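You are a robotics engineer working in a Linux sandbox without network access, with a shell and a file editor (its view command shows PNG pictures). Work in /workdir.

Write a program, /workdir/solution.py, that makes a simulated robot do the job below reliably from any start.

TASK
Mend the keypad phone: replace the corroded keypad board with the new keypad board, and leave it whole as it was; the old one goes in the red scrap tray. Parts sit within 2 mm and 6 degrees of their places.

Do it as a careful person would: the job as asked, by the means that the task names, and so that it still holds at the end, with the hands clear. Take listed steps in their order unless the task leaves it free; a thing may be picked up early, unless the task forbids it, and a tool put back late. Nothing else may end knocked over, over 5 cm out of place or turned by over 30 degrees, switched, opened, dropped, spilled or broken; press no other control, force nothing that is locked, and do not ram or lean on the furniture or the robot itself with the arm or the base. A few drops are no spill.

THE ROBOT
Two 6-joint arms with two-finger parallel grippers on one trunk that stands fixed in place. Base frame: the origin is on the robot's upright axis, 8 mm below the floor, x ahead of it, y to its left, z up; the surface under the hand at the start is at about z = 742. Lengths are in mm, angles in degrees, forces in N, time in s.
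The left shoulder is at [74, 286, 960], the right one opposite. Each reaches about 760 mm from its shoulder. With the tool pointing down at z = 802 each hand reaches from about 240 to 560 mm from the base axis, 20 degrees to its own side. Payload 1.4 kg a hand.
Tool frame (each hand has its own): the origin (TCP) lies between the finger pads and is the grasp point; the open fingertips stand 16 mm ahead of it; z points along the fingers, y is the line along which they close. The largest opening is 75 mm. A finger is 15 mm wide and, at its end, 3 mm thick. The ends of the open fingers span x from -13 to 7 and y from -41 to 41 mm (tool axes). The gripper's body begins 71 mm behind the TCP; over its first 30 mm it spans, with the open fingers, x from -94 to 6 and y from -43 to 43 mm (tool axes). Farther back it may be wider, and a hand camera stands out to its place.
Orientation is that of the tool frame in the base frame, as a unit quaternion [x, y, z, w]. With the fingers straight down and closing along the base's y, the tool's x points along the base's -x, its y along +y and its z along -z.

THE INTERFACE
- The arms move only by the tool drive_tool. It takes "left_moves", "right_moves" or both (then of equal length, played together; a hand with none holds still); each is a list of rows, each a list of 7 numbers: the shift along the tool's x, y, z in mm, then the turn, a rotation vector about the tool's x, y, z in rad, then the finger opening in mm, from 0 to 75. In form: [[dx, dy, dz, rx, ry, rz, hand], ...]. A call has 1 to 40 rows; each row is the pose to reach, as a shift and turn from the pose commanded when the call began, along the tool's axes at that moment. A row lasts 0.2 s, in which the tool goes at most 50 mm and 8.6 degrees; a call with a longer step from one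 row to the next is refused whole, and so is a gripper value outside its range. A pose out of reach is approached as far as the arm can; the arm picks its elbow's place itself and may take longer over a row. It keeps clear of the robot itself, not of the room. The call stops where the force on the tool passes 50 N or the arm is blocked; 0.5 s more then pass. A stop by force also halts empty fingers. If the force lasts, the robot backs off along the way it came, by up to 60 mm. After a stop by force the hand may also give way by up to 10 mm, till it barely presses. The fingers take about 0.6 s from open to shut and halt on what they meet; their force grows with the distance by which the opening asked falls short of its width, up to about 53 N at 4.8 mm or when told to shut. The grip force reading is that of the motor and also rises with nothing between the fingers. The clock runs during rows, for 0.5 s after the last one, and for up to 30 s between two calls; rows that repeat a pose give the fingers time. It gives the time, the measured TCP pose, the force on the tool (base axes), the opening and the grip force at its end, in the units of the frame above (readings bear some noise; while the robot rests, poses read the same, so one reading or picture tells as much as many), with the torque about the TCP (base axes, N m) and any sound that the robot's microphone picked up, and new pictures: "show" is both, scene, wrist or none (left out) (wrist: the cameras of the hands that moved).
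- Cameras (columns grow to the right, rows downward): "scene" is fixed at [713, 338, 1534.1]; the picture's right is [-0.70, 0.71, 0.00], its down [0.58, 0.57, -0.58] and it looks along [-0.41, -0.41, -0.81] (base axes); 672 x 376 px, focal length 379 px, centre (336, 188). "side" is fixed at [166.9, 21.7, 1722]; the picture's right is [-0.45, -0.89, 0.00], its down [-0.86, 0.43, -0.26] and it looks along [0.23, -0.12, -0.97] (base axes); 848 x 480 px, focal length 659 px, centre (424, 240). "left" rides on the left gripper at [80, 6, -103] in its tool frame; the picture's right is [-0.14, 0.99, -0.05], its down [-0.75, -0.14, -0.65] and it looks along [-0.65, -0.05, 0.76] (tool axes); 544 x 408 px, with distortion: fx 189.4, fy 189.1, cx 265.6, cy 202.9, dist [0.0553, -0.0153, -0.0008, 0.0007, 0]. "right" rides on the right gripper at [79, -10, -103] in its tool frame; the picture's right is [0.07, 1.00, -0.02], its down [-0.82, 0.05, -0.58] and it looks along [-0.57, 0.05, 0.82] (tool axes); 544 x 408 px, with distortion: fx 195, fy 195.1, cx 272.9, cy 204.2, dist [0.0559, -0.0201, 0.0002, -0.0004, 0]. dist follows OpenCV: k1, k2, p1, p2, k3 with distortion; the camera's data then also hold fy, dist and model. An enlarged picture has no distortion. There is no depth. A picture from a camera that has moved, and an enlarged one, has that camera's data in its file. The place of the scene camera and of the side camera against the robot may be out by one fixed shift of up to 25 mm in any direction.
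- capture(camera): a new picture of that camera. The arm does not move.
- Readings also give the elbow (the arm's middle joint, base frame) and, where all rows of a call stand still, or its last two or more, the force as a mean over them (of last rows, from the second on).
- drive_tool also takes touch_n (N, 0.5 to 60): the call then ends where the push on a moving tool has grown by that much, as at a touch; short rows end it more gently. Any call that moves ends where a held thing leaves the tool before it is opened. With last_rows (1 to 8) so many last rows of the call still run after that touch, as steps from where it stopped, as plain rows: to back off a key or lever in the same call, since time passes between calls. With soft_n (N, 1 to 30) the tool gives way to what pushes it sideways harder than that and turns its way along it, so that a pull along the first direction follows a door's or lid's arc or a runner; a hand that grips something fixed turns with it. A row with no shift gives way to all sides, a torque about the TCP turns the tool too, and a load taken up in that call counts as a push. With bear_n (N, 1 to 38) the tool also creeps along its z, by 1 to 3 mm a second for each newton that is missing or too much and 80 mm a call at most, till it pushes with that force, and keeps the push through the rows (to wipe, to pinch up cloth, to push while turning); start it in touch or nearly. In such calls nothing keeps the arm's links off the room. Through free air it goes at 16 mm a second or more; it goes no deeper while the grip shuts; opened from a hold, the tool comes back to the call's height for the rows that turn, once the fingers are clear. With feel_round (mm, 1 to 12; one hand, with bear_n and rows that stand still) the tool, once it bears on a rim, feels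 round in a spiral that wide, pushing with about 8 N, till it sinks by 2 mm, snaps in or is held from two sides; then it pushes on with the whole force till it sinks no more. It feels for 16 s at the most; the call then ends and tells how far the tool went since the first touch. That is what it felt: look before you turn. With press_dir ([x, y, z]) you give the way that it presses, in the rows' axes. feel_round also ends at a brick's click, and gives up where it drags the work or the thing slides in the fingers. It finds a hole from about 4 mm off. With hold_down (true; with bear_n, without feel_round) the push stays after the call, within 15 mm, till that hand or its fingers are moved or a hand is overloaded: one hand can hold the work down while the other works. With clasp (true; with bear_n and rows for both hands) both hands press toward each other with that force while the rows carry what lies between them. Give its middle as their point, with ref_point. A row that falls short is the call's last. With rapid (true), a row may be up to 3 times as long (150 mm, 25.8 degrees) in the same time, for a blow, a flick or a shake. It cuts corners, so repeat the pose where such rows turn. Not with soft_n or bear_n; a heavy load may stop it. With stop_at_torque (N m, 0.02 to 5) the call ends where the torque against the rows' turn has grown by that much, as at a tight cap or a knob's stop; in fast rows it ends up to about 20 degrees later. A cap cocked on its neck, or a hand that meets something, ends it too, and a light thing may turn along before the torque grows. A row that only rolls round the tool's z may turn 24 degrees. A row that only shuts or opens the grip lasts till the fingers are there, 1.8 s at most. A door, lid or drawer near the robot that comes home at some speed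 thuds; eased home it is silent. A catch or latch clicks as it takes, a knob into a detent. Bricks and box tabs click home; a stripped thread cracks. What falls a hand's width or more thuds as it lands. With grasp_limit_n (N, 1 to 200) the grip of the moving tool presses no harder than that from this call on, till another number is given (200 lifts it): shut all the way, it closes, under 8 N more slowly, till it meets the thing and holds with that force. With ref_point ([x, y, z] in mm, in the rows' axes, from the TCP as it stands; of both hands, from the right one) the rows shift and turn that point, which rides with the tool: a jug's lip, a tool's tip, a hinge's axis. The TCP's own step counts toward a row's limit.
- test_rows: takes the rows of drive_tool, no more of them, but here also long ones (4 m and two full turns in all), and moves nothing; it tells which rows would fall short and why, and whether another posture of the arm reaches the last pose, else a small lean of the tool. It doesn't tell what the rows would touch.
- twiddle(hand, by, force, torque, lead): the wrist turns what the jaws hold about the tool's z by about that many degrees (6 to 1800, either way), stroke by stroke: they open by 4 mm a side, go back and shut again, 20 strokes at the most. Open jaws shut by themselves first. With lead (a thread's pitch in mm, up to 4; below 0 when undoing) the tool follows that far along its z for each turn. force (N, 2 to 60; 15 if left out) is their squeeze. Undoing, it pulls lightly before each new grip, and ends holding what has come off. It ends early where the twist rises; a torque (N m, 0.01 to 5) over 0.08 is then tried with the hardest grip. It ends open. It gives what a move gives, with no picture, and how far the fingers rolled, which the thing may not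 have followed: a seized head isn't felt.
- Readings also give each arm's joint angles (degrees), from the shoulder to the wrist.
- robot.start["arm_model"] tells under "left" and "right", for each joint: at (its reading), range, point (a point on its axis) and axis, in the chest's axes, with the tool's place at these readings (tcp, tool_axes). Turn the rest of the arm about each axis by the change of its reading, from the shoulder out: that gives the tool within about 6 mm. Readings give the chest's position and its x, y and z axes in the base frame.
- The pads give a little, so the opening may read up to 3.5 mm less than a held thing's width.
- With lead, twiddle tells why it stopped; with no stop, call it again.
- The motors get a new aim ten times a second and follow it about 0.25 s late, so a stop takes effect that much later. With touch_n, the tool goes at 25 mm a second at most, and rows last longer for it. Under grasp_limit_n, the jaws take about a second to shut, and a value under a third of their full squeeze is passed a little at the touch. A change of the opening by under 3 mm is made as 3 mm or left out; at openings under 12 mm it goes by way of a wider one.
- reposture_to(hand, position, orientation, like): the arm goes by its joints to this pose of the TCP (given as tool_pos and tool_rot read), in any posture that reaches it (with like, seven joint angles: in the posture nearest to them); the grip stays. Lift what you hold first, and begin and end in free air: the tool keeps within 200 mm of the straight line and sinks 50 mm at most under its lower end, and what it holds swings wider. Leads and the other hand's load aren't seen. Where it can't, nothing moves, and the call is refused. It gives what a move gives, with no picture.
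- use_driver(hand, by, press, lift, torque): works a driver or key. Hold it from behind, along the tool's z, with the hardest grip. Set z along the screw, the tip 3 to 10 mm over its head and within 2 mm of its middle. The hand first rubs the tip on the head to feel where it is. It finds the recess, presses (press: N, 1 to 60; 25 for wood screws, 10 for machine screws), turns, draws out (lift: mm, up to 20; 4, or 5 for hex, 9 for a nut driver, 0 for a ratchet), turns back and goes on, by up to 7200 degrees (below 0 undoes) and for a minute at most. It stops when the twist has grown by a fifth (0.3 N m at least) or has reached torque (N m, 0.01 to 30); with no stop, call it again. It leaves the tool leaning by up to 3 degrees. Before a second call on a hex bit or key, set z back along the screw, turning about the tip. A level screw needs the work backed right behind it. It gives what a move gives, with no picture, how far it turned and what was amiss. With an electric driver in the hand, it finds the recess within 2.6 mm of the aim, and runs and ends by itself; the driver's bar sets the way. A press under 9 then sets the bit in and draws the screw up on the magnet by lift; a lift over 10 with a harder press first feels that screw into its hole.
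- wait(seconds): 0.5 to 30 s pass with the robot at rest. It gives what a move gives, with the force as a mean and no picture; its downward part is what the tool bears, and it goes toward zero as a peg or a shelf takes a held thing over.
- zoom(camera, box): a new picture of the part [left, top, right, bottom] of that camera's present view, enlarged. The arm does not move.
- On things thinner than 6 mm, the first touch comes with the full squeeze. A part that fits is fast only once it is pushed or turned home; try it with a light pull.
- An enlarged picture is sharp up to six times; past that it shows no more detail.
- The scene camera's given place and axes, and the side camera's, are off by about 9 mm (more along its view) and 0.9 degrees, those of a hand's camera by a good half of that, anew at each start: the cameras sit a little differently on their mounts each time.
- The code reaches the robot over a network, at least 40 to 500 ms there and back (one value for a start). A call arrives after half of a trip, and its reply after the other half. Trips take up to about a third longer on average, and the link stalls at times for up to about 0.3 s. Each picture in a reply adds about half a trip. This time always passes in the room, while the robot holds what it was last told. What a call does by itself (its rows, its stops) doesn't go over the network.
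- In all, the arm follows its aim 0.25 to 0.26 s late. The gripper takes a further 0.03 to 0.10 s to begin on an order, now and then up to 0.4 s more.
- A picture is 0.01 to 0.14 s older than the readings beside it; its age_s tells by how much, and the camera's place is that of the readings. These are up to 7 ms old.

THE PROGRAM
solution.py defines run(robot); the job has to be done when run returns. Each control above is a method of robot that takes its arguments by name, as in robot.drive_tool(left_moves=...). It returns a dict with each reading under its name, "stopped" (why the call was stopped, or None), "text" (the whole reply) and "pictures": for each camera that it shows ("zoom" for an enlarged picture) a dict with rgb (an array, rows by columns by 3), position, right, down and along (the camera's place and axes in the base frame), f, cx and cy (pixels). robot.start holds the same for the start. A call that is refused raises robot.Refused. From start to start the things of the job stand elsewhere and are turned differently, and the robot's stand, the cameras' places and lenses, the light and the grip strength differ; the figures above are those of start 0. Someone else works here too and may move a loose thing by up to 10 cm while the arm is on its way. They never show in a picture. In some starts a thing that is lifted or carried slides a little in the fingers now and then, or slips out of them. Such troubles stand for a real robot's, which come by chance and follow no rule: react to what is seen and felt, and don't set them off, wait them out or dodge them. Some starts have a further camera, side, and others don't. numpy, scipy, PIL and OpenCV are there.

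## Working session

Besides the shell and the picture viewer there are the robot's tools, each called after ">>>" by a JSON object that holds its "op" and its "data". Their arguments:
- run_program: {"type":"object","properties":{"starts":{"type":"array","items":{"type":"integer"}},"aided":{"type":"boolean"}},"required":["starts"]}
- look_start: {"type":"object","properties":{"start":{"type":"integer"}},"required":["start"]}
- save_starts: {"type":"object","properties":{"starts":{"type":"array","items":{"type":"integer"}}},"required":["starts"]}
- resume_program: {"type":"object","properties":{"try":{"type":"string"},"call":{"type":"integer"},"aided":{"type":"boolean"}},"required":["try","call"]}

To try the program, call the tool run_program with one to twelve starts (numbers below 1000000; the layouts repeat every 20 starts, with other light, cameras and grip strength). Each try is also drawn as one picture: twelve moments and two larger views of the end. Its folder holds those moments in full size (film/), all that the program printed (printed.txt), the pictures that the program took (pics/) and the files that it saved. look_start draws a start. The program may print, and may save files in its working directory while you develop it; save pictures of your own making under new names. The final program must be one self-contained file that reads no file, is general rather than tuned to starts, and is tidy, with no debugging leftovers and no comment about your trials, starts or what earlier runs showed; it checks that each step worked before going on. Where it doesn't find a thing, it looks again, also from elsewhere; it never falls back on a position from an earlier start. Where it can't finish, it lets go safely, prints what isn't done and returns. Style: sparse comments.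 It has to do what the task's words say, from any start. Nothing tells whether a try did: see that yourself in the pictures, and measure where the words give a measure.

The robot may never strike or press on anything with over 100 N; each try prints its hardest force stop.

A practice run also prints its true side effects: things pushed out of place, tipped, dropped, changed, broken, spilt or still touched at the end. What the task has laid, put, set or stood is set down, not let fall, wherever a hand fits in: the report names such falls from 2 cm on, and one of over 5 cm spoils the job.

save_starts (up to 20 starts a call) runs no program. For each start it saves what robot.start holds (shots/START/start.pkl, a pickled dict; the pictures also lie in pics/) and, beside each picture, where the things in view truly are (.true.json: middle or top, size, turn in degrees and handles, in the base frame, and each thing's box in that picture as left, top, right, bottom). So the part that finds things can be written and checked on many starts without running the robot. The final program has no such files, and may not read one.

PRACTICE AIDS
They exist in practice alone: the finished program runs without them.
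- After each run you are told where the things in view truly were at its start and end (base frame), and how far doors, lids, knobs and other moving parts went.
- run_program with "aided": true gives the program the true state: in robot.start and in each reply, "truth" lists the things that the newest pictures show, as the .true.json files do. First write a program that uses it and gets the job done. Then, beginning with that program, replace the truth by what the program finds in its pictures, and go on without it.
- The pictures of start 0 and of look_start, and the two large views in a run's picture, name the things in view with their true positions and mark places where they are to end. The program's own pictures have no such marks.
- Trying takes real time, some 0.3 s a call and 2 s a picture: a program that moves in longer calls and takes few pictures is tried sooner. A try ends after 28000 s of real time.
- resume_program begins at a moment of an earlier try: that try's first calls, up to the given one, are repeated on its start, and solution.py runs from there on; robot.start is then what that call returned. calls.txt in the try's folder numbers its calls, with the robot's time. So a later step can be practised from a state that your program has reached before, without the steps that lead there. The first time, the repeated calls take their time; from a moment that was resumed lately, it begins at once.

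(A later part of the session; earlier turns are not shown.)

View /workdir/view/a.png

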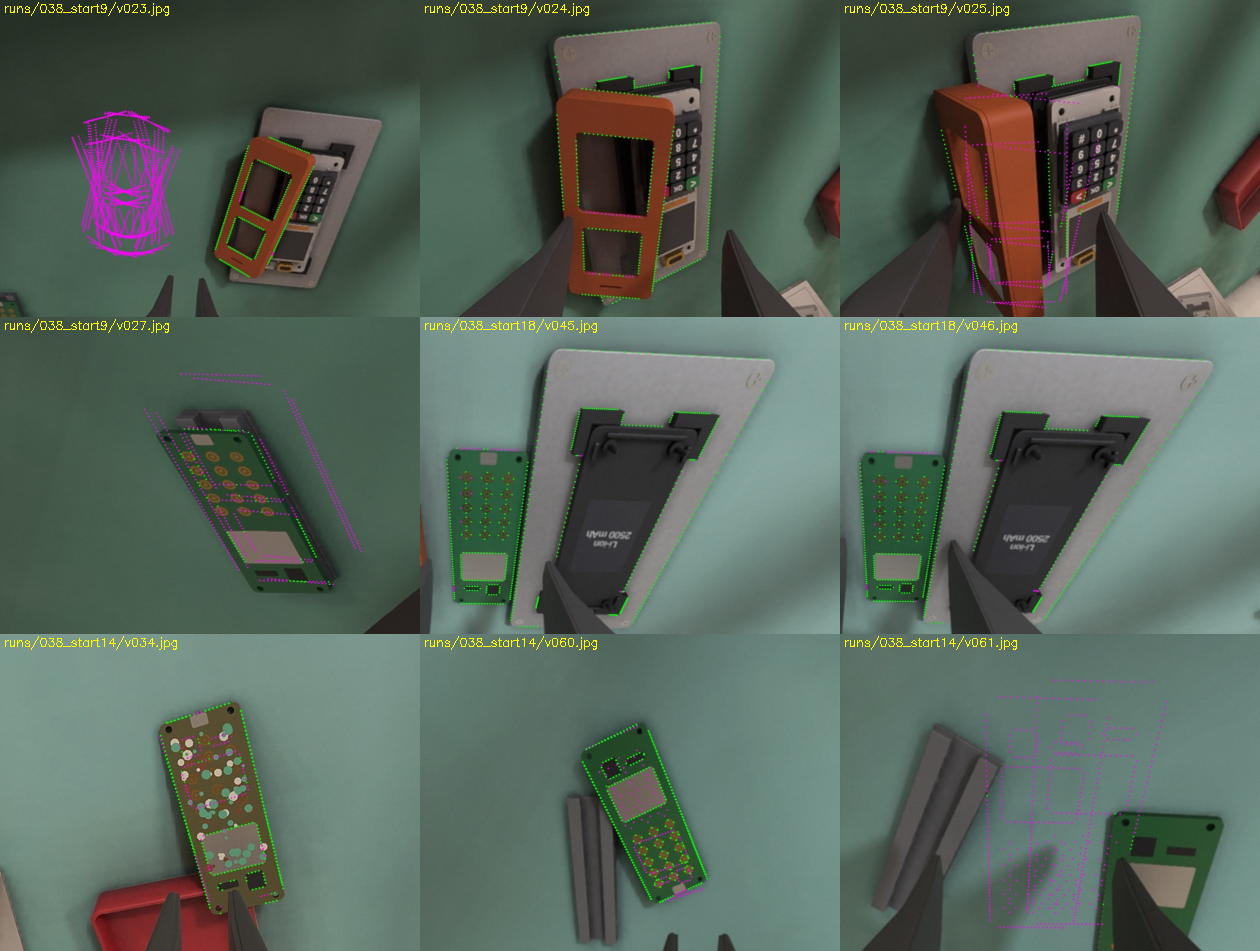

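```bash
cd /workdir && ls && cat mk.sh && wc -l src/*.py && cat src/e_eyes.py
```

```text
CM.pkl
F.pkl
P.pkl
TB.pkl
an6.py
an7.py
ba.py
bak
bev.py
dev.py
drop.py
drop2.py
e1.py
e2.py
e3.py
e4.py
e5.py
e6.py
e7.py
e8.py
ed.py
final.py
fm.py
fr.py
frameT.pkl
grips.py
kin.py
lay.py
lib0.py
lib1.py
lp.py
mk.sh
mont.py
old
p1.py
pics
rect0.py
runs
sc.py
shots
shp.py
solution.py
src
st.sh
start0
t1.py
t2.py
t3.py
two.py
two2.py
two3.py
two4.py
two5.py
two6.py
two7.py
view
x0.py
x1.py
x2.py
x3.py
x4.py
x5.py
#!/bin/sh
cd /workdir; cat src/*.py > final.py; if [ "$1" = f ]; then cp final.py solution.py; else cat final.py dev.py > solution.py; fi; python3 -c "import solution"
   90 src/a_geom.py
  114 src/b_shapes.py
  172 src/c_vision.py
  216 src/d_hand.py
  319 src/e_eyes.py
  345 src/f_job.py
 1256 total
# ---------------------------------------------------------------- where things are

PLATE = 8        # thickness of the holder's plate
SURE = 0.62      # share of edge points that a fit needs
ROOM = (10, 18)  # free margin round a thing: at its ends, and at its sides for the fingers
LEANS = (0, 5, -5, 10, -10, 15, -15, 20, -20, 25, 30, 35)


class Bench:
    def __init__(self, robot):
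        self.robot = robot
        self.hands = [Hand(robot, "left"), Hand(robot, "right")]
        self.holder = Thing("phone holder", holder_shape(), (170, 100, 0))
        self.cover = Thing("front cover", cover_shape(), (118, 52, 18.1), ORANGE, (0, 6.55), 4, 22, 45)
        self.keypad = Thing("keypad", keypad_shape(), (44, 38, 6.5), DARK, (-23, 3.4), 3, 8, 6)
        riders = [self.keypad, Thing("display", display_shape(), (39, 35, 6), DARK, (22.4, 3.4), 3, 8, 8),
                  Thing("earpiece", earpiece_shape(), (8, 16, 6), GOLD, (50.1, 3.4), 3, 8, 8)]
        self.frame = Thing("mid frame", frame_shape(), (112, 44, 3.4), GREY, (0, 12.3), -2, 10, 18, riders)
        self.old = Thing("corroded board", board_shape(OLIVE), (108, 42, 3.2), OLIVE, (0, 9), -1.3, 13, 18)
        self.new = Thing("new board", board_shape(GREEN, True), (108, 42, 3.2), GREEN, (0, 9), -1.3, 13, 18)
        self.tray = Thing("scrap tray", tray_shape(), (154, 96, 24), RED)
        self.rest = Thing("board rest", [], (115, 100, 8))
        self.parts = [self.cover, self.frame, self.old, self.new]
        self.table = 740.0  # a rough figure until the holder has been seen
        self.views = []
        self.sightings = []
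        self.last_picture = None

    def seat(self, part):
        base = self.frame.pose if part in self.frame.riders else self.holder.pose
        return base @ scaled(part.seat, self.hands[0].scale)

    def local(self, T):
        return (inv(self.holder.pose) @ T)[:3, 3]

    # -------- getting about

    def other(self, hand):
        return self.hands[hand is self.hands[0]]

    def nearer_first(self, place):
        return sorted(self.hands, key=lambda hand: -hand.side * place[1, 3])

    def park(self, hand):
        if not hand.parked:
            self.travel(hand, flat(250, 400 * hand.side, self.table + 190) @ DOWN, alone=False)
            hand.parked = True

    def travel(self, hand, target, alone=True, settle=False):
        """Rises, crosses in front of the leaflet that stands behind the phone, and comes down on the target."""
        if alone:
            self.park(self.other(hand))
        lowest = self.table + 80
        if hand.held:
            lowest = self.carry_height(hand.held) + (target[2, 3] - (target @ hand.grip)[2, 3])
        ends = [raised(T, max(0, lowest - T[2, 3])) for T in (hand.tool, target)]
        way = []
        if apart(*ends) > 25 or np.abs(gap(*ends)[3:]).max() > 12:
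            way = [ends[0], *(self.drawn_back(T) for T in ends if apart(*ends) > 60), ends[1]]
        hand.go(*way, target, step=18 if hand.held else 30, settle=settle)

    def carry_height(self, part):
        return self.table + (45 if part is self.cover else 35)

    def drawn_back(self, T):
        if self.holder.pose is None:
            return T
        return pose(-max(0, self.local(T)[0] - 40) * self.holder.pose[:3, 0]) @ T

    def least_lean(self, place):
        """Near the leaflet the hand has to lean back from it."""
        x, y, _ = self.local(place)
        return min((x - 60) / 2.2, 30) if abs(y) < 320 else min(LEANS)

    def lookout(self, hand, place, height=170):
        """Takes the hand to where it overlooks a place, if it can."""
        if self.holder.pose is None:
            T = flat(270, place[1, 3], self.table + 200)
        else:
            T = self.drawn_back(flat(*place[:2, 3], self.table + height, yaw_of(self.holder.pose)))
        T[:2, 3] = np.clip(T[:2, 3], (255, -480), (480, 480))
        lean = next((lean for lean in LEANS if hand.reaches(T @ grasp_pose(0, lean))), None)
        if lean is not None:
            self.travel(hand, T @ grasp_pose(0, lean))
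            hand.note(self.robot.wait(seconds=0.5))
        return lean is not None

    # -------- looking

    def picture(self, hand, things, margin):
        points = np.vstack([apply(T, corners(thing.lo - (margin, margin, 0), thing.hi + (margin, margin, 0))) for thing, T in things])
        return hand.masked(hand.zoom(points))

    def measure(self, hand, pic, thing, guess, reach):
        def to_camera(T):
            return scaled(inv(hand.camera) @ T, 1 / hand.scale)

        T = to_camera(guess)
        above = [p for p in self.parts if p is not thing and p.pose is not None and (thing is self.holder or p is hand.held)]
        boxes = [(to_camera(p.pose), p.lo - 1, p.hi + (1, 1, 7 if p.riders else 0)) for p in above]
        T, quality = fit(pic, thing.with_riders(), T, reach, boxes)
        if thing.riders:
            T, outline = fit(pic, thing.shape, T, 0, boxes + [(T @ r.seat, r.lo, r.hi) for r in thing.riders])
            quality = 0.75 * outline + 0.25 * quality
        T = hand.camera @ scaled(T, hand.scale)
        if thing is self.tray and abs(T[2, 3] - self.table) < 40:
            ray = T[:3, 3] - hand.camera[:3, 3]
            T = levelled(pose(ray * (self.table - T[2, 3]) / ray[2]) @ T)
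        return T, quality

    def locate(self, hand, pic, thing, reaches):
        """The pose of a thing that is near where it was thought to be, or None."""
        likely = []
        for reach in reaches:
            T, quality = self.measure(hand, pic, thing, thing.pose, reach)
            if quality > SURE:
                return T
            if quality > 0.35 and np.abs(gap(thing.pose, T)).max() < 3:
                likely.append(T)
        return likely[0] if likely else None

    def track(self, hand, pic, thing, reaches=(4, 14)):
        T = self.locate(hand, pic, thing, reaches)
        thing.lost = T is None
        if not thing.lost:
            thing.pose = T
        return not thing.lost

    def look(self, hand, thing=None, anchoring=True):
        """One picture for what the hand holds, the hand's own place over the holder, and one more thing."""
        if hand.held:
            hand.held.pose = hand.tool @ hand.grip
        at_holder = anchoring and apart(hand.tool, self.holder.pose) < 80
        subjects = [t for t in (hand.held, self.holder if at_holder else None, thing) if t]
        pic = self.last_picture = self.picture(hand, [(t, t.pose) for t in subjects], 5 if at_holder else 14)
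        if hand.held:
            if not self.track(hand, pic, hand.held):
                raise Trouble(f"the {hand.held.name} isn't seen in the hand")
            hand.grip = inv(hand.tool) @ hand.held.pose
        if at_holder:
            self.anchor(hand, pic)
        return thing is None or self.track(hand, pic, thing)

    def anchor(self, hand, pic):
        T = self.locate(hand, pic, self.holder, (4, 25, 12))
        if T is None:
            raise Trouble("the holder isn't seen")
        hand.anchor(self.holder.pose @ inv(T) @ hand.tool)
        if hand.held:
            hand.held.pose = hand.tool @ hand.grip

    def on_bench(self, T):
        """False for the drawings on the leaflet and the like."""
        if not self.sightings:
            return tilt_of(T) < 20 and abs(T[2, 3] - self.table - 10) < 45
        x, y, z = self.local(T)
        return tilt_of(T) < 45 and -28 < z < 40 and (x < 135 or abs(y) > 170)

    def plausible(self, pic, thing, T):
        if thing in (self.old, self.new) and looks_corroded(pic, T) != (thing is self.old):
            return False
        return self.on_bench(T) and (thing is not self.tray or apart(T, self.holder.pose) > 80)

    def guesses(self, hand, thing):
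        """Pictures, each with poses to try: on patches of the thing's colour, then round where it was lost."""
        self.views.append(hand.wide_view())
        heading = yaw_of(thing.pose if thing is self.frame else hand.tool @ DOWN)
        for blob in filter(self.on_bench, blobs(self.views[-1], thing, self.table)):
            poses = [blob @ flat(yaw=flip) for flip in (0, 180)]
            if thing in (self.tray, self.frame):
                poses = [T for T in poses if abs(wrap(yaw_of(T) - heading)) <= 90]
            yield self.picture(hand, [(thing, blob)], 25), poses
        if thing.lost and thing is not self.tray:
            last = flat(*thing.pose[:2, 3], self.table + 12, yaw_of(thing.pose))
            shifts = product((0, -20, 20), range(-60, 61, 20), (0, -18, 18), (0, -22, 22))
            yield self.picture(hand, [(thing, last)], 60), [last @ flat(x, y, 0, yaw) @ pose(turn=(roll, 0, 0)) for x, y, yaw, roll in shifts]

    def spot(self, hand, thing):
        """Looks for a thing in the whole of the hand's view."""
        best, found = SURE, None
        for pic, poses in self.guesses(hand, thing):
            for guess in poses:
                T, quality = self.measure(hand, pic, thing, guess, 14)
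                if quality > 0.45:
                    T, quality = self.measure(hand, pic, thing, T, 4)
                if quality > best and self.plausible(pic, thing, T):
                    best, found = quality, T
            if best > 0.78:
                break
        if found is not None:
            thing.pose, thing.lost = found, False
        return found is not None

    def search(self, thing):
        def places():
            row = flat(350) if self.holder.pose is None else self.holder.pose
            last = row if thing.pose is None else thing.pose
            if thing.pose is not None:
                yield last
            for camera in ("scene", "side"):
                if camera in self.robot.start["pictures"]:
                    yield from blobs(Picture(self.robot.capture(camera=camera)["pictures"][camera]), thing, self.table)[:2]
            yield from sorted((row @ flat(x, y) for x in (30, -70) for y in range(-360, 361, 120)), key=lambda T: apart(T, last))

        for place in places():
            hand = self.nearer_first(place)[0]
            if self.lookout(hand, place) and self.spot(hand, thing):
                return
        raise Trouble(f"the {thing.name} isn't found")

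    def bare_table(self):
        """A test of points for having had the table's colour when they were last seen."""
        cell, xs, ys = 5, np.arange(-250, 120, 5), np.arange(-520, 520, 5)
        points = apply(self.holder.pose, grid(xs, ys, [-PLATE])).reshape(len(ys), len(xs), 3)
        beside = (np.abs(xs) < 70) & (np.abs(np.abs(ys) - 200) < 130)[:, None]
        bare = np.zeros(beside.shape, bool)
        for view in self.views[-12:]:
            colour, shown = view.colours(points)
            colour = colour[..., :3]
            if (shown & beside).sum() > 400:
                bare[shown] = np.ptp(colour[shown] - np.median(colour[shown & beside], axis=0), axis=1) < 0.2

        def test(P):
            i, j = np.rint((apply(inv(self.holder.pose), P)[:, :2] - (xs[0], ys[0])) / cell).astype(int).T
            return bare[j, i].mean() > 0.95

        return test

    def spots(self, part, near, yaws=(0,)):
        """Places where the part and the fingers round it would meet only the table, the nearest first."""
        bare = self.bare_table()
        half = part.hi[:2] + ROOM
        patch = grid(np.linspace(-half[0], half[0], 15), np.linspace(-half[1], half[1], 9), [0])
        others = [t for t in (self.holder, self.tray, self.rest, *self.parts) if t is not part and t.pose is not None]
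        places = [self.holder.pose @ flat(x, y, -PLATE) for x in range(-140, 31, 15) for y in range(-405, 406, 15)]
        for place, yaw in product(sorted(places, key=lambda T: apart(T, near)), yaws):
            P = apply(place @ flat(yaw=yaw), patch)
            if bare(P) and not any(np.all(np.abs(apply(inv(t.pose), P)[:, :2]) < t.hi[:2] + 8, axis=1).any() for t in others):
                yield place @ flat(yaw=yaw)

    # -------- first survey

    def upright(self, hand):
        """The smallest lean at which the hand can work on the phone, or None."""
        return next((a for a in LEANS if all(hand.reaches(self.holder.pose @ grasp_pose(z, a)) for z in (0, 60))), None)

    def touch_plate(self, hand, lean):
        """The scale of the phone follows from a picture taken with the fingertips on the holder's plate."""
        for depth in (4, 8, 12, 16):
            if hand.go(self.holder.pose @ grasp_pose(-depth, lean), step=8, settle=True, touching=True) > 2.5:
                break
        self.look(hand)
        tips = apply(inv(self.holder.pose) @ hand.tool, FINGERTIP + [(0, y, 0) for y in (-39, 39)])
        eye = self.local(hand.camera)[2]
        scale = hand.scale * (eye - tips[:, 2].min()) / eye
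        if not 0.88 < scale < 1.12:
            raise Trouble("the holder's plate isn't felt where it is seen")
        hand.scale = scale
        self.anchor(hand, self.last_picture)

    def remember(self, hand):
        self.sightings.append((hand, hand.q, scaled(inv(hand.camera) @ self.holder.pose, 1 / hand.scale)))

    def reconcile(self):
        """The holder's pose and the joint offsets that agree best with all sightings."""
        def misfit(x):
            out = [x[4:] / np.radians(2.5)]
            for hand, q, seen in self.sightings:
                tool = hand.chain.forward(q + x[4:].reshape(2, 6)[self.hands.index(hand)])[0]
                out.append(gap(flat(*x[:4]), tool @ hand.eye @ scaled(seen, hand.scale)) / (2, 2, 2, 0.7, 0.7, 0.7))
            return np.concatenate(out)

        x = least_squares(misfit, np.r_[self.holder.pose[:3, 3], yaw_of(self.holder.pose), np.zeros(12)], x_scale="jac").x
        self.holder.pose, self.table = flat(*x[:4]), x[2] - PLATE
        self.cover.pose = self.seat(self.cover)
        for hand, offsets in zip(self.hands, x[4:].reshape(2, 6)):
            hand.offsets = offsets

    def calibrate(self, hand):
        hand.opening = 75
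        for x, y in ((-20, 130), (-20, 200), (-60, 40), (-60, 280)):
            if self.lookout(hand, self.holder.pose @ flat(x, y * hand.side)) and hand.calibrate_eye() and self.spot(hand, self.cover):
                break
        else:
            raise Trouble(f"the {hand.name} camera doesn't show the fingers and the phone")
        self.holder.pose = self.cover.pose @ inv(self.cover.seat)
        self.remember(hand)
        self.reconcile()
        lean = self.upright(hand)
        if lean is not None:
            self.travel(hand, self.holder.pose @ grasp_pose(55, lean), settle=True)
            self.look(hand)
            self.remember(hand)
            hand.go(self.holder.pose @ grasp_pose(40, lean), settle=True)
            self.touch_plate(hand, lean)
            self.remember(hand)
            hand.go(self.holder.pose @ grasp_pose(55, lean))
            self.reconcile()

    def survey(self):
        self.sightings = []
        for hand in self.hands:
            self.park(hand)
        self.search(self.cover)
        self.holder.pose = levelled(self.cover.pose) @ inv(self.cover.seat)
        first, second = self.nearer_first(self.holder.pose)
        self.calibrate(first)
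        second.scale = first.scale
        self.calibrate(second)
        self.views = []
        for hand in (second, first):
            thing = self.tray if hand.side > 0 else self.new
            if not (self.lookout(hand, self.holder.pose @ flat(-40, 220 * hand.side)) and self.spot(hand, thing)):
                self.search(thing)
        self.rest.pose = levelled(self.new.pose)
        for part in (self.frame, self.old):
            part.pose = self.seat(part)
```

```bash
cd /workdir && cat src/f_job.py
```

```text
# ---------------------------------------------------------------- the repair

# Ways for both hands to be at the phone with 1 to 2 cm between them: the lean of the hand that
# pulls the cover, then the direction, lean and roll of the hand that holds the phone down.
STANCES = ((0, 60, 55, 100), (0, 62, 48, 121), (-6, 68, 44, 128), (-12, 68, 40, 121), (10, 60, 58, 100), (10, 62, 52, 114),
           (-12, 74, 42, 135), (-12, 83, 44, 142), (20, 56, 60, 98), (-12, 88, 44, 149))
HOLD_DOWN = np.array([2.5, 0, -14])  # N


class Repair(Bench):

    # -------- planning

    def serves(self, part, place, hand, lean, flip):
        tool = levelled(place) @ grasp_pose(part.tip, lean, flip)
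        return lean >= self.least_lean(place) and all(hand.reaches(raised(tool, z)) for z in (40, -5))

    def grasps(self, part, place):
        options = product(LEANS, self.nearer_first(place), (0, 180))
        return [(hand, lean, flip) for lean, hand, flip in options if self.serves(part, place, hand, lean, flip)]

    def route(self, part, goals):
        """A grasp, and either a goal or a spot from which the part can be taken anew, turned or by the other hand."""
        takes = self.grasps(part, part.pose)
        for grasp, goal in product(takes, goals):
            if self.serves(part, goal, *grasp):
                return grasp, goal, True
        gives = [grasp for goal in goals for grasp in self.grasps(part, goal)]
        between = flat(*(part.pose[:2, 3] + goals[0][:2, 3]) / 2)
        for n in (2, 8):
            for spot in self.spots(part, between, (0, 180, 90, -90, 60, -120, 120, -60) if takes and gives else ()):
                grasp = next((g for g in takes[:n] if self.serves(part, spot, *g)), None)
                if grasp and any(self.serves(part, spot @ flat(yaw=-6), *g) and self.serves(part, spot @ flat(yaw=6), *g) for g in gives[:n]):
                    return grasp, spot, False
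        raise Trouble(f"no way is found to carry the {part.name}")

    # -------- taking

    def straddle(self, hand, part, grasp):
        """Brings the open fingers down on both sides of the part."""
        def target(above=0.0):
            return raised((levelled(part.pose) if tilt_of(part.pose) < 3 else part.pose) @ grasp, above)

        hand.opening = min(75, part.size[1] + 20)
        for _ in range(4):
            self.travel(hand, target(part.size[2] - part.tip + 22), settle=True)
            if not self.look(hand, part):
                raise Trouble(f"the {part.name} isn't where it was")
            if apart(hand.tool, target()) < 3 and abs(gap(hand.tool, target())[5]) < 3:
                break
        hand.go(target(6), step=8, settle=True)
        if not self.look(hand, part) or apart(hand.tool, target()) > 6:
            raise Trouble(f"the {part.name} isn't where it was")
        on_table = part.tip < 0 and not self.is_seated(part)
        for _ in range(3):
            hand.go(target(), step=8, settle=True, touching=on_table)
            if on_table or abs(hand.tool[2, 3] - target()[2, 3]) < 0.8:
                break

    def pinch(self, hand, part):
        hand.fingers(0, grasp_limit_n=part.squeeze)
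        if abs(hand.width - part.size[1] * hand.scale) > 3:
            raise Trouble(f"the grip on the {part.name} is {hand.width:.1f} mm wide")
        hand.held, hand.grip = part, inv(hand.tool) @ part.pose

    def pick(self, part, hand, lean, flip):
        self.straddle(hand, part, grasp_pose(part.tip, lean, flip))
        self.pinch(hand, part)
        self.lift(hand)

    def lift(self, hand):
        """Raises what the hand holds until it is seen at carrying height."""
        part = hand.held
        part.pose = hand.tool @ hand.grip
        inside = self.seat(part)[2, 3] + part.entry - part.pose[2, 3]
        if inside > 0 and apart(part.pose, self.seat(part)) < 10:
            hand.go(raised(hand.tool, inside), step=1.5, shake=True, touching=True)
        for _ in range(3):
            hand.go(raised(hand.tool, max(0, self.carry_height(part) - (hand.tool @ hand.grip)[2, 3])), step=8, settle=True)
            self.look(hand, anchoring=False)
            if part.pose[2, 3] > self.carry_height(part) - 3:
                return
        raise Trouble(f"the {part.name} doesn't rise")

    # -------- putting

    def release(self, hand):
        part, hand.held = hand.held, None
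        if part:
            part.pose = hand.tool @ hand.grip
        hand.fingers(hand.width + 12)
        start = hand.tool
        hand.go(raised(start, max(self.table + 70 - start[2, 3], 10)), step=10, settle=True)
        if part and not self.look(hand, part):
            raise Trouble(f"the {part.name} isn't seen where it was put")

    def set_down(self, hand, goal):
        """Lowers what the hand holds until the arm is borne up, and lets go."""
        target = goal @ inv(hand.grip)
        for depth in (2, 6, 10, 14, 18, 22):
            short = hand.go(raised(target, -depth), step=5, settle=True, touching=True)
            if short > 2.5:
                break
        if not 2.5 < short < 16:
            raise Trouble(f"the {hand.held.name} doesn't come to rest at the height expected")
        hand.go(raised(target, short - depth - 1), touching=True, settle=True)
        self.release(hand)

    def put_on_table(self, hand, goal):
        self.travel(hand, raised(goal, 18) @ inv(hand.grip), settle=True)
        self.look(hand)
        self.set_down(hand, goal)

    def put_aside(self, hand, _=None):
        part = hand.held
        heading = yaw_of(inv(self.holder.pose) @ hand.tool @ hand.grip)
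        for spot in self.spots(part, flat(y=5 * hand.side) @ hand.tool @ hand.grip, (heading,)):
            if all(hand.reaches(flat(x, 0, z) @ spot @ inv(hand.grip)) for x in (-10, 15) for z in (-8, 40)) and self.grasps(part, spot):
                self.put_on_table(hand, spot)
                return
        raise Trouble(f"there is no room for the {part.name} on the table")

    def tray_places(self):
        return [raised(self.tray.pose, 3.5) @ flat(yaw=flip) for flip in (0, 180)]

    def put_in_tray(self, hand, goal):
        part = hand.held
        for _ in range(4):
            self.travel(hand, flat(-30, 0, 38) @ goal @ inv(hand.grip), settle=True)
            if not self.look(hand, self.tray) and not self.spot(hand, self.tray):
                raise Trouble("the tray isn't where it was")
            goal = min(self.tray_places(), key=lambda T: abs(wrap(yaw_of(T) - yaw_of(part.pose))))
            if part.off(goal)[0] < 45:
                hand.go(raised(goal, 32) @ inv(hand.grip), step=10, settle=True)
                self.set_down(hand, goal)
                return
        raise Trouble("the hand doesn't get over the tray")

    def put_in_phone(self, hand, goal, entry=None):
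        part = hand.held
        entry = entry or part.entry
        self.travel(hand, raised(goal, entry + 4) @ inv(hand.grip), settle=True)
        for _ in range(4):
            self.look(hand)
            for _ in range(5):
                hand.go(raised(goal, entry - 2) @ inv(hand.grip), settle=True)
                self.look(hand)
                if part.off(goal)[0] < 0.8:
                    break
            hand.go(raised(goal, -1) @ inv(hand.grip), step=1.2, shake=True, touching=True)
            self.look(hand)
            if self.is_seated(part):
                self.release(hand)
                return
            hand.go(raised(goal, entry + 2) @ inv(hand.grip), step=2, shake=True)
        raise Trouble(f"the {part.name} doesn't go into its place")

    # -------- the cover's snap fit

    def stance(self):
        for reserve, (lean, direction, slant, roll), hand in product((15, 4, -8, -25), STANCES, self.nearer_first(self.holder.pose)):
            helper = self.other(hand)
            grasp = flat(40 * hand.scale) @ grasp_pose(self.cover.tip, lean)
            thumb = (self.holder.pose @ flat(-28, 0, 25, -direction * helper.side) @ pose(turn=(0, -slant, 0))
                     @ flat(yaw=roll * helper.side) @ DOWN @ flat(z=-FINGERTIP[2]))
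            if (all(hand.reaches(raised(self.seat(self.cover) @ grasp, z)) for z in (0, 35)) and helper.reaches(self.over(helper, thumb))
                    and helper.reaches(thumb) and helper.reaches(flat(-reserve) @ thumb, HOLD_DOWN)):
                return hand, grasp, thumb
        hand, lean, _ = self.route(self.cover, [self.cover.pose])[0]
        return hand, grasp_pose(self.cover.tip, lean), None

    def over(self, helper, thumb):
        return pose(self.holder.pose[:3, :3] @ (-4, 22 * helper.side, 26)) @ thumb

    @contextmanager
    def held_down(self, helper, thumb):
        """The other hand keeps the phone in its holder, through the cover's keypad window."""
        beside = self.holder.pose @ flat(-10, 170 * helper.side) @ grasp_pose(115, 10)
        over = self.over(helper, thumb)
        helper.opening = 0
        try:
            helper.go(beside, over, settle=True)
            self.anchor(helper, self.picture(helper, [(self.holder, self.holder.pose)], 10))
            helper.go(raised(thumb, 8), step=10, settle=True)
            if apart(helper.tool, thumb) > 6:
                raise Trouble("the other hand doesn't get over the phone")
            helper.go(raised(thumb, -1), step=4, touching=True)
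            helper.bear(HOLD_DOWN * next((k for k in (1, 0.8, 0.6, 0.4) if helper.reaches(helper.tool, HOLD_DOWN * k)), 0.2))
            yield
        finally:
            with suppress(Trouble):
                helper.bear(0)
            helper.go(raised(helper.tool, 10), over, beside)
            helper.opening = 75
            self.park(helper)

    def keys_came_along(self, hand):
        lift = self.cover.pose[2, 3] - self.seat(self.cover)[2, 3]
        guess = raised(self.cover.pose @ inv(self.seat(self.cover)) @ self.seat(self.keypad), -lift / 2)
        T, quality = fit(self.last_picture, np.array(call_keys_shape()), scaled(inv(hand.camera) @ guess, 1 / hand.scale), 6,
                         slack=(10, 10, 20, 0.5, 0.5, 3))
        return quality > 0.3 and (hand.camera @ scaled(T, hand.scale))[2, 3] > guess[2, 3]

    def pull_cover(self):
        """Rocks the cover off the back shell, which may sit looser in the holder than the cover does on it."""
        hand, grasp, thumb = self.stance()
        self.straddle(hand, self.cover, grasp)
        hand.fingers(self.cover.size[1] + 8)
        with nullcontext() if thumb is None else self.held_down(self.other(hand), thumb):
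            self.pinch(hand, self.cover)
            seat, grasp = self.cover.pose, inv(hand.grip)
            for pull in range(6, 70, 4):
                hand.go(*(seat @ pose((0, 0, pull), (roll, 0, 0)) @ grasp for roll in (2.5, 2.5, -2.5, -2.5, 0)), step=6, touching=True)
                if (hand.tool @ hand.grip)[2, 3] > seat[2, 3] + 3:
                    break
            hand.go(raised(seat, 6) @ grasp, step=4, touching=True)
        for _ in range(2):
            hand.go(raised(seat, 10) @ inv(hand.grip), step=2, shake=True, touching=True)
            self.look(hand)
            if self.cover.pose[2, 3] > seat[2, 3] + 6:
                break
        else:
            hand.go(hand.tool, settle=True, touching=True)
            self.release(hand)
            raise Trouble("the cover doesn't come loose")
        if self.keys_came_along(hand):
            self.put_in_phone(hand, self.seat(self.cover), 9)
            self.press_cover()
            raise Trouble("the phone came out with its cover")
        self.lift(hand)
        return hand

    def press_cover(self):
        """Presses on the cover's rim until it sits as low as it does when snapped home."""
        hand = self.nearer_first(self.holder.pose)[0]
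        seat = self.seat(self.cover)
        top = seat @ flat(4) @ grasp_pose(self.cover.size[2] * hand.scale, self.upright(hand) or 0)
        for force in (16, 26, 36, 42, 42):
            hand.opening = 40 * hand.scale
            self.travel(hand, raised(top, 8), settle=True)
            self.look(hand, self.cover)
            hand.go(raised(top, 3), settle=True)
            hand.go(raised(top, -2), step=3, settle=True, touching=True)
            hand.bear((0, 0, -force))
            hand.bear(0)
            hand.go(raised(top, 12), step=6, settle=True)
            hand.fingers(75)
            if self.look(hand, self.cover) and self.is_seated(self.cover) and gap(seat, self.cover.pose)[2] < 0.55:
                return
        raise Trouble("the cover doesn't snap home")

    # -------- the steps

    def is_seated(self, part):
        sideways, height = part.off(self.seat(part))
        return sideways < 2.2 and height < (4 if part is self.cover else 2.7)

    def is_aside(self, part):
        outline = apply(inv(self.holder.pose) @ part.pose, grid(np.linspace(part.lo[0], part.hi[0], 5), (part.lo[1], part.hi[1]), [0]))
        return tilt_of(part.pose) < 4 and not np.all(np.abs(outline[:, :2]) < self.holder.hi[:2] + 5, axis=1).any()

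    def is_scrapped(self, part):
        outline = apply(inv(self.tray.pose) @ part.pose, corners(part.lo, part.hi))
        return np.all(np.abs(outline[:, :2]) < self.tray.hi[:2] + 3) and tilt_of(part.pose) < 9 and outline[:, 2].mean() < 17

    def move(self, part, done, goals, put):
        while True:
            for thing in (part, self.tray):
                if thing.lost:
                    self.search(thing)
            if done(part):
                return
            self.moves_left -= 1
            if self.moves_left < 0:
                raise Trouble(f"the {part.name} doesn't get to its place")
            if part is self.cover and self.is_seated(part):
                self.put_aside(self.pull_cover())
            else:
                grasp, goal, direct = self.route(part, goals())
                self.pick(part, *grasp)
                (put if direct else self.put_on_table)(grasp[0], goal)

    def take_off(self, part):
        self.move(part, self.is_aside, lambda: [part.pose], self.put_aside)

    def scrap(self, part):
        self.tray.lost = True
        self.move(part, self.is_scrapped, self.tray_places, self.put_in_tray)

    def install(self, part):
        self.move(part, self.is_seated, lambda: [self.seat(part)], self.put_in_phone)

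    def empty_hands(self):
        """Sets down whatever is still held."""
        for hand in self.hands:
            hand.note(self.robot.wait(seconds=0.5))
            part = hand.held
            if hand.load.any():
                hand.bear(0)
            if part and abs(hand.width - part.size[1] * hand.scale) > 4:
                part.pose, part.lost, hand.held = hand.tool @ hand.grip, True, None
            elif part:
                with suppress(Trouble):
                    self.put_aside(hand)
            if hand.held:
                with suppress(Trouble):
                    hand.go(raised(hand.tool, self.table - (hand.tool @ hand.grip)[2, 3]), step=4, touching=True)
            if hand.opening == 0:
                with suppress(Trouble):
                    self.release(hand)

    def attempt(self, step, *parts):
        self.moves_left = 10
        for tries_left in reversed(range(6)):
            try:
                return step(*parts)
            except Trouble as trouble:
                print(f"Snag: {trouble}.")
                self.empty_hands()
                if not tries_left:
                    raise

    def mend(self):
        steps = [("finding the things", self.survey),
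                 ("taking the cover off", self.take_off, self.cover),
                 ("taking the frame out", self.take_off, self.frame),
                 ("putting the corroded board in the tray", self.scrap, self.old),
                 ("fitting the new board", self.install, self.new),
                 ("putting the frame back", self.install, self.frame),
                 ("putting the cover back", self.install, self.cover),
                 ("pressing the cover home", self.press_cover)]
        try:
            while steps:
                self.attempt(*steps[0][1:])
                steps.pop(0)
            print("The phone is mended and the corroded board is in the scrap tray.")
        except Trouble:
            print("Not done: " + ", ".join(step[0] for step in steps) + ".")
        for hand in self.hands:
            with suppress(Trouble):
                self.park(hand)


def run(robot):
    Repair(robot).mend()
```

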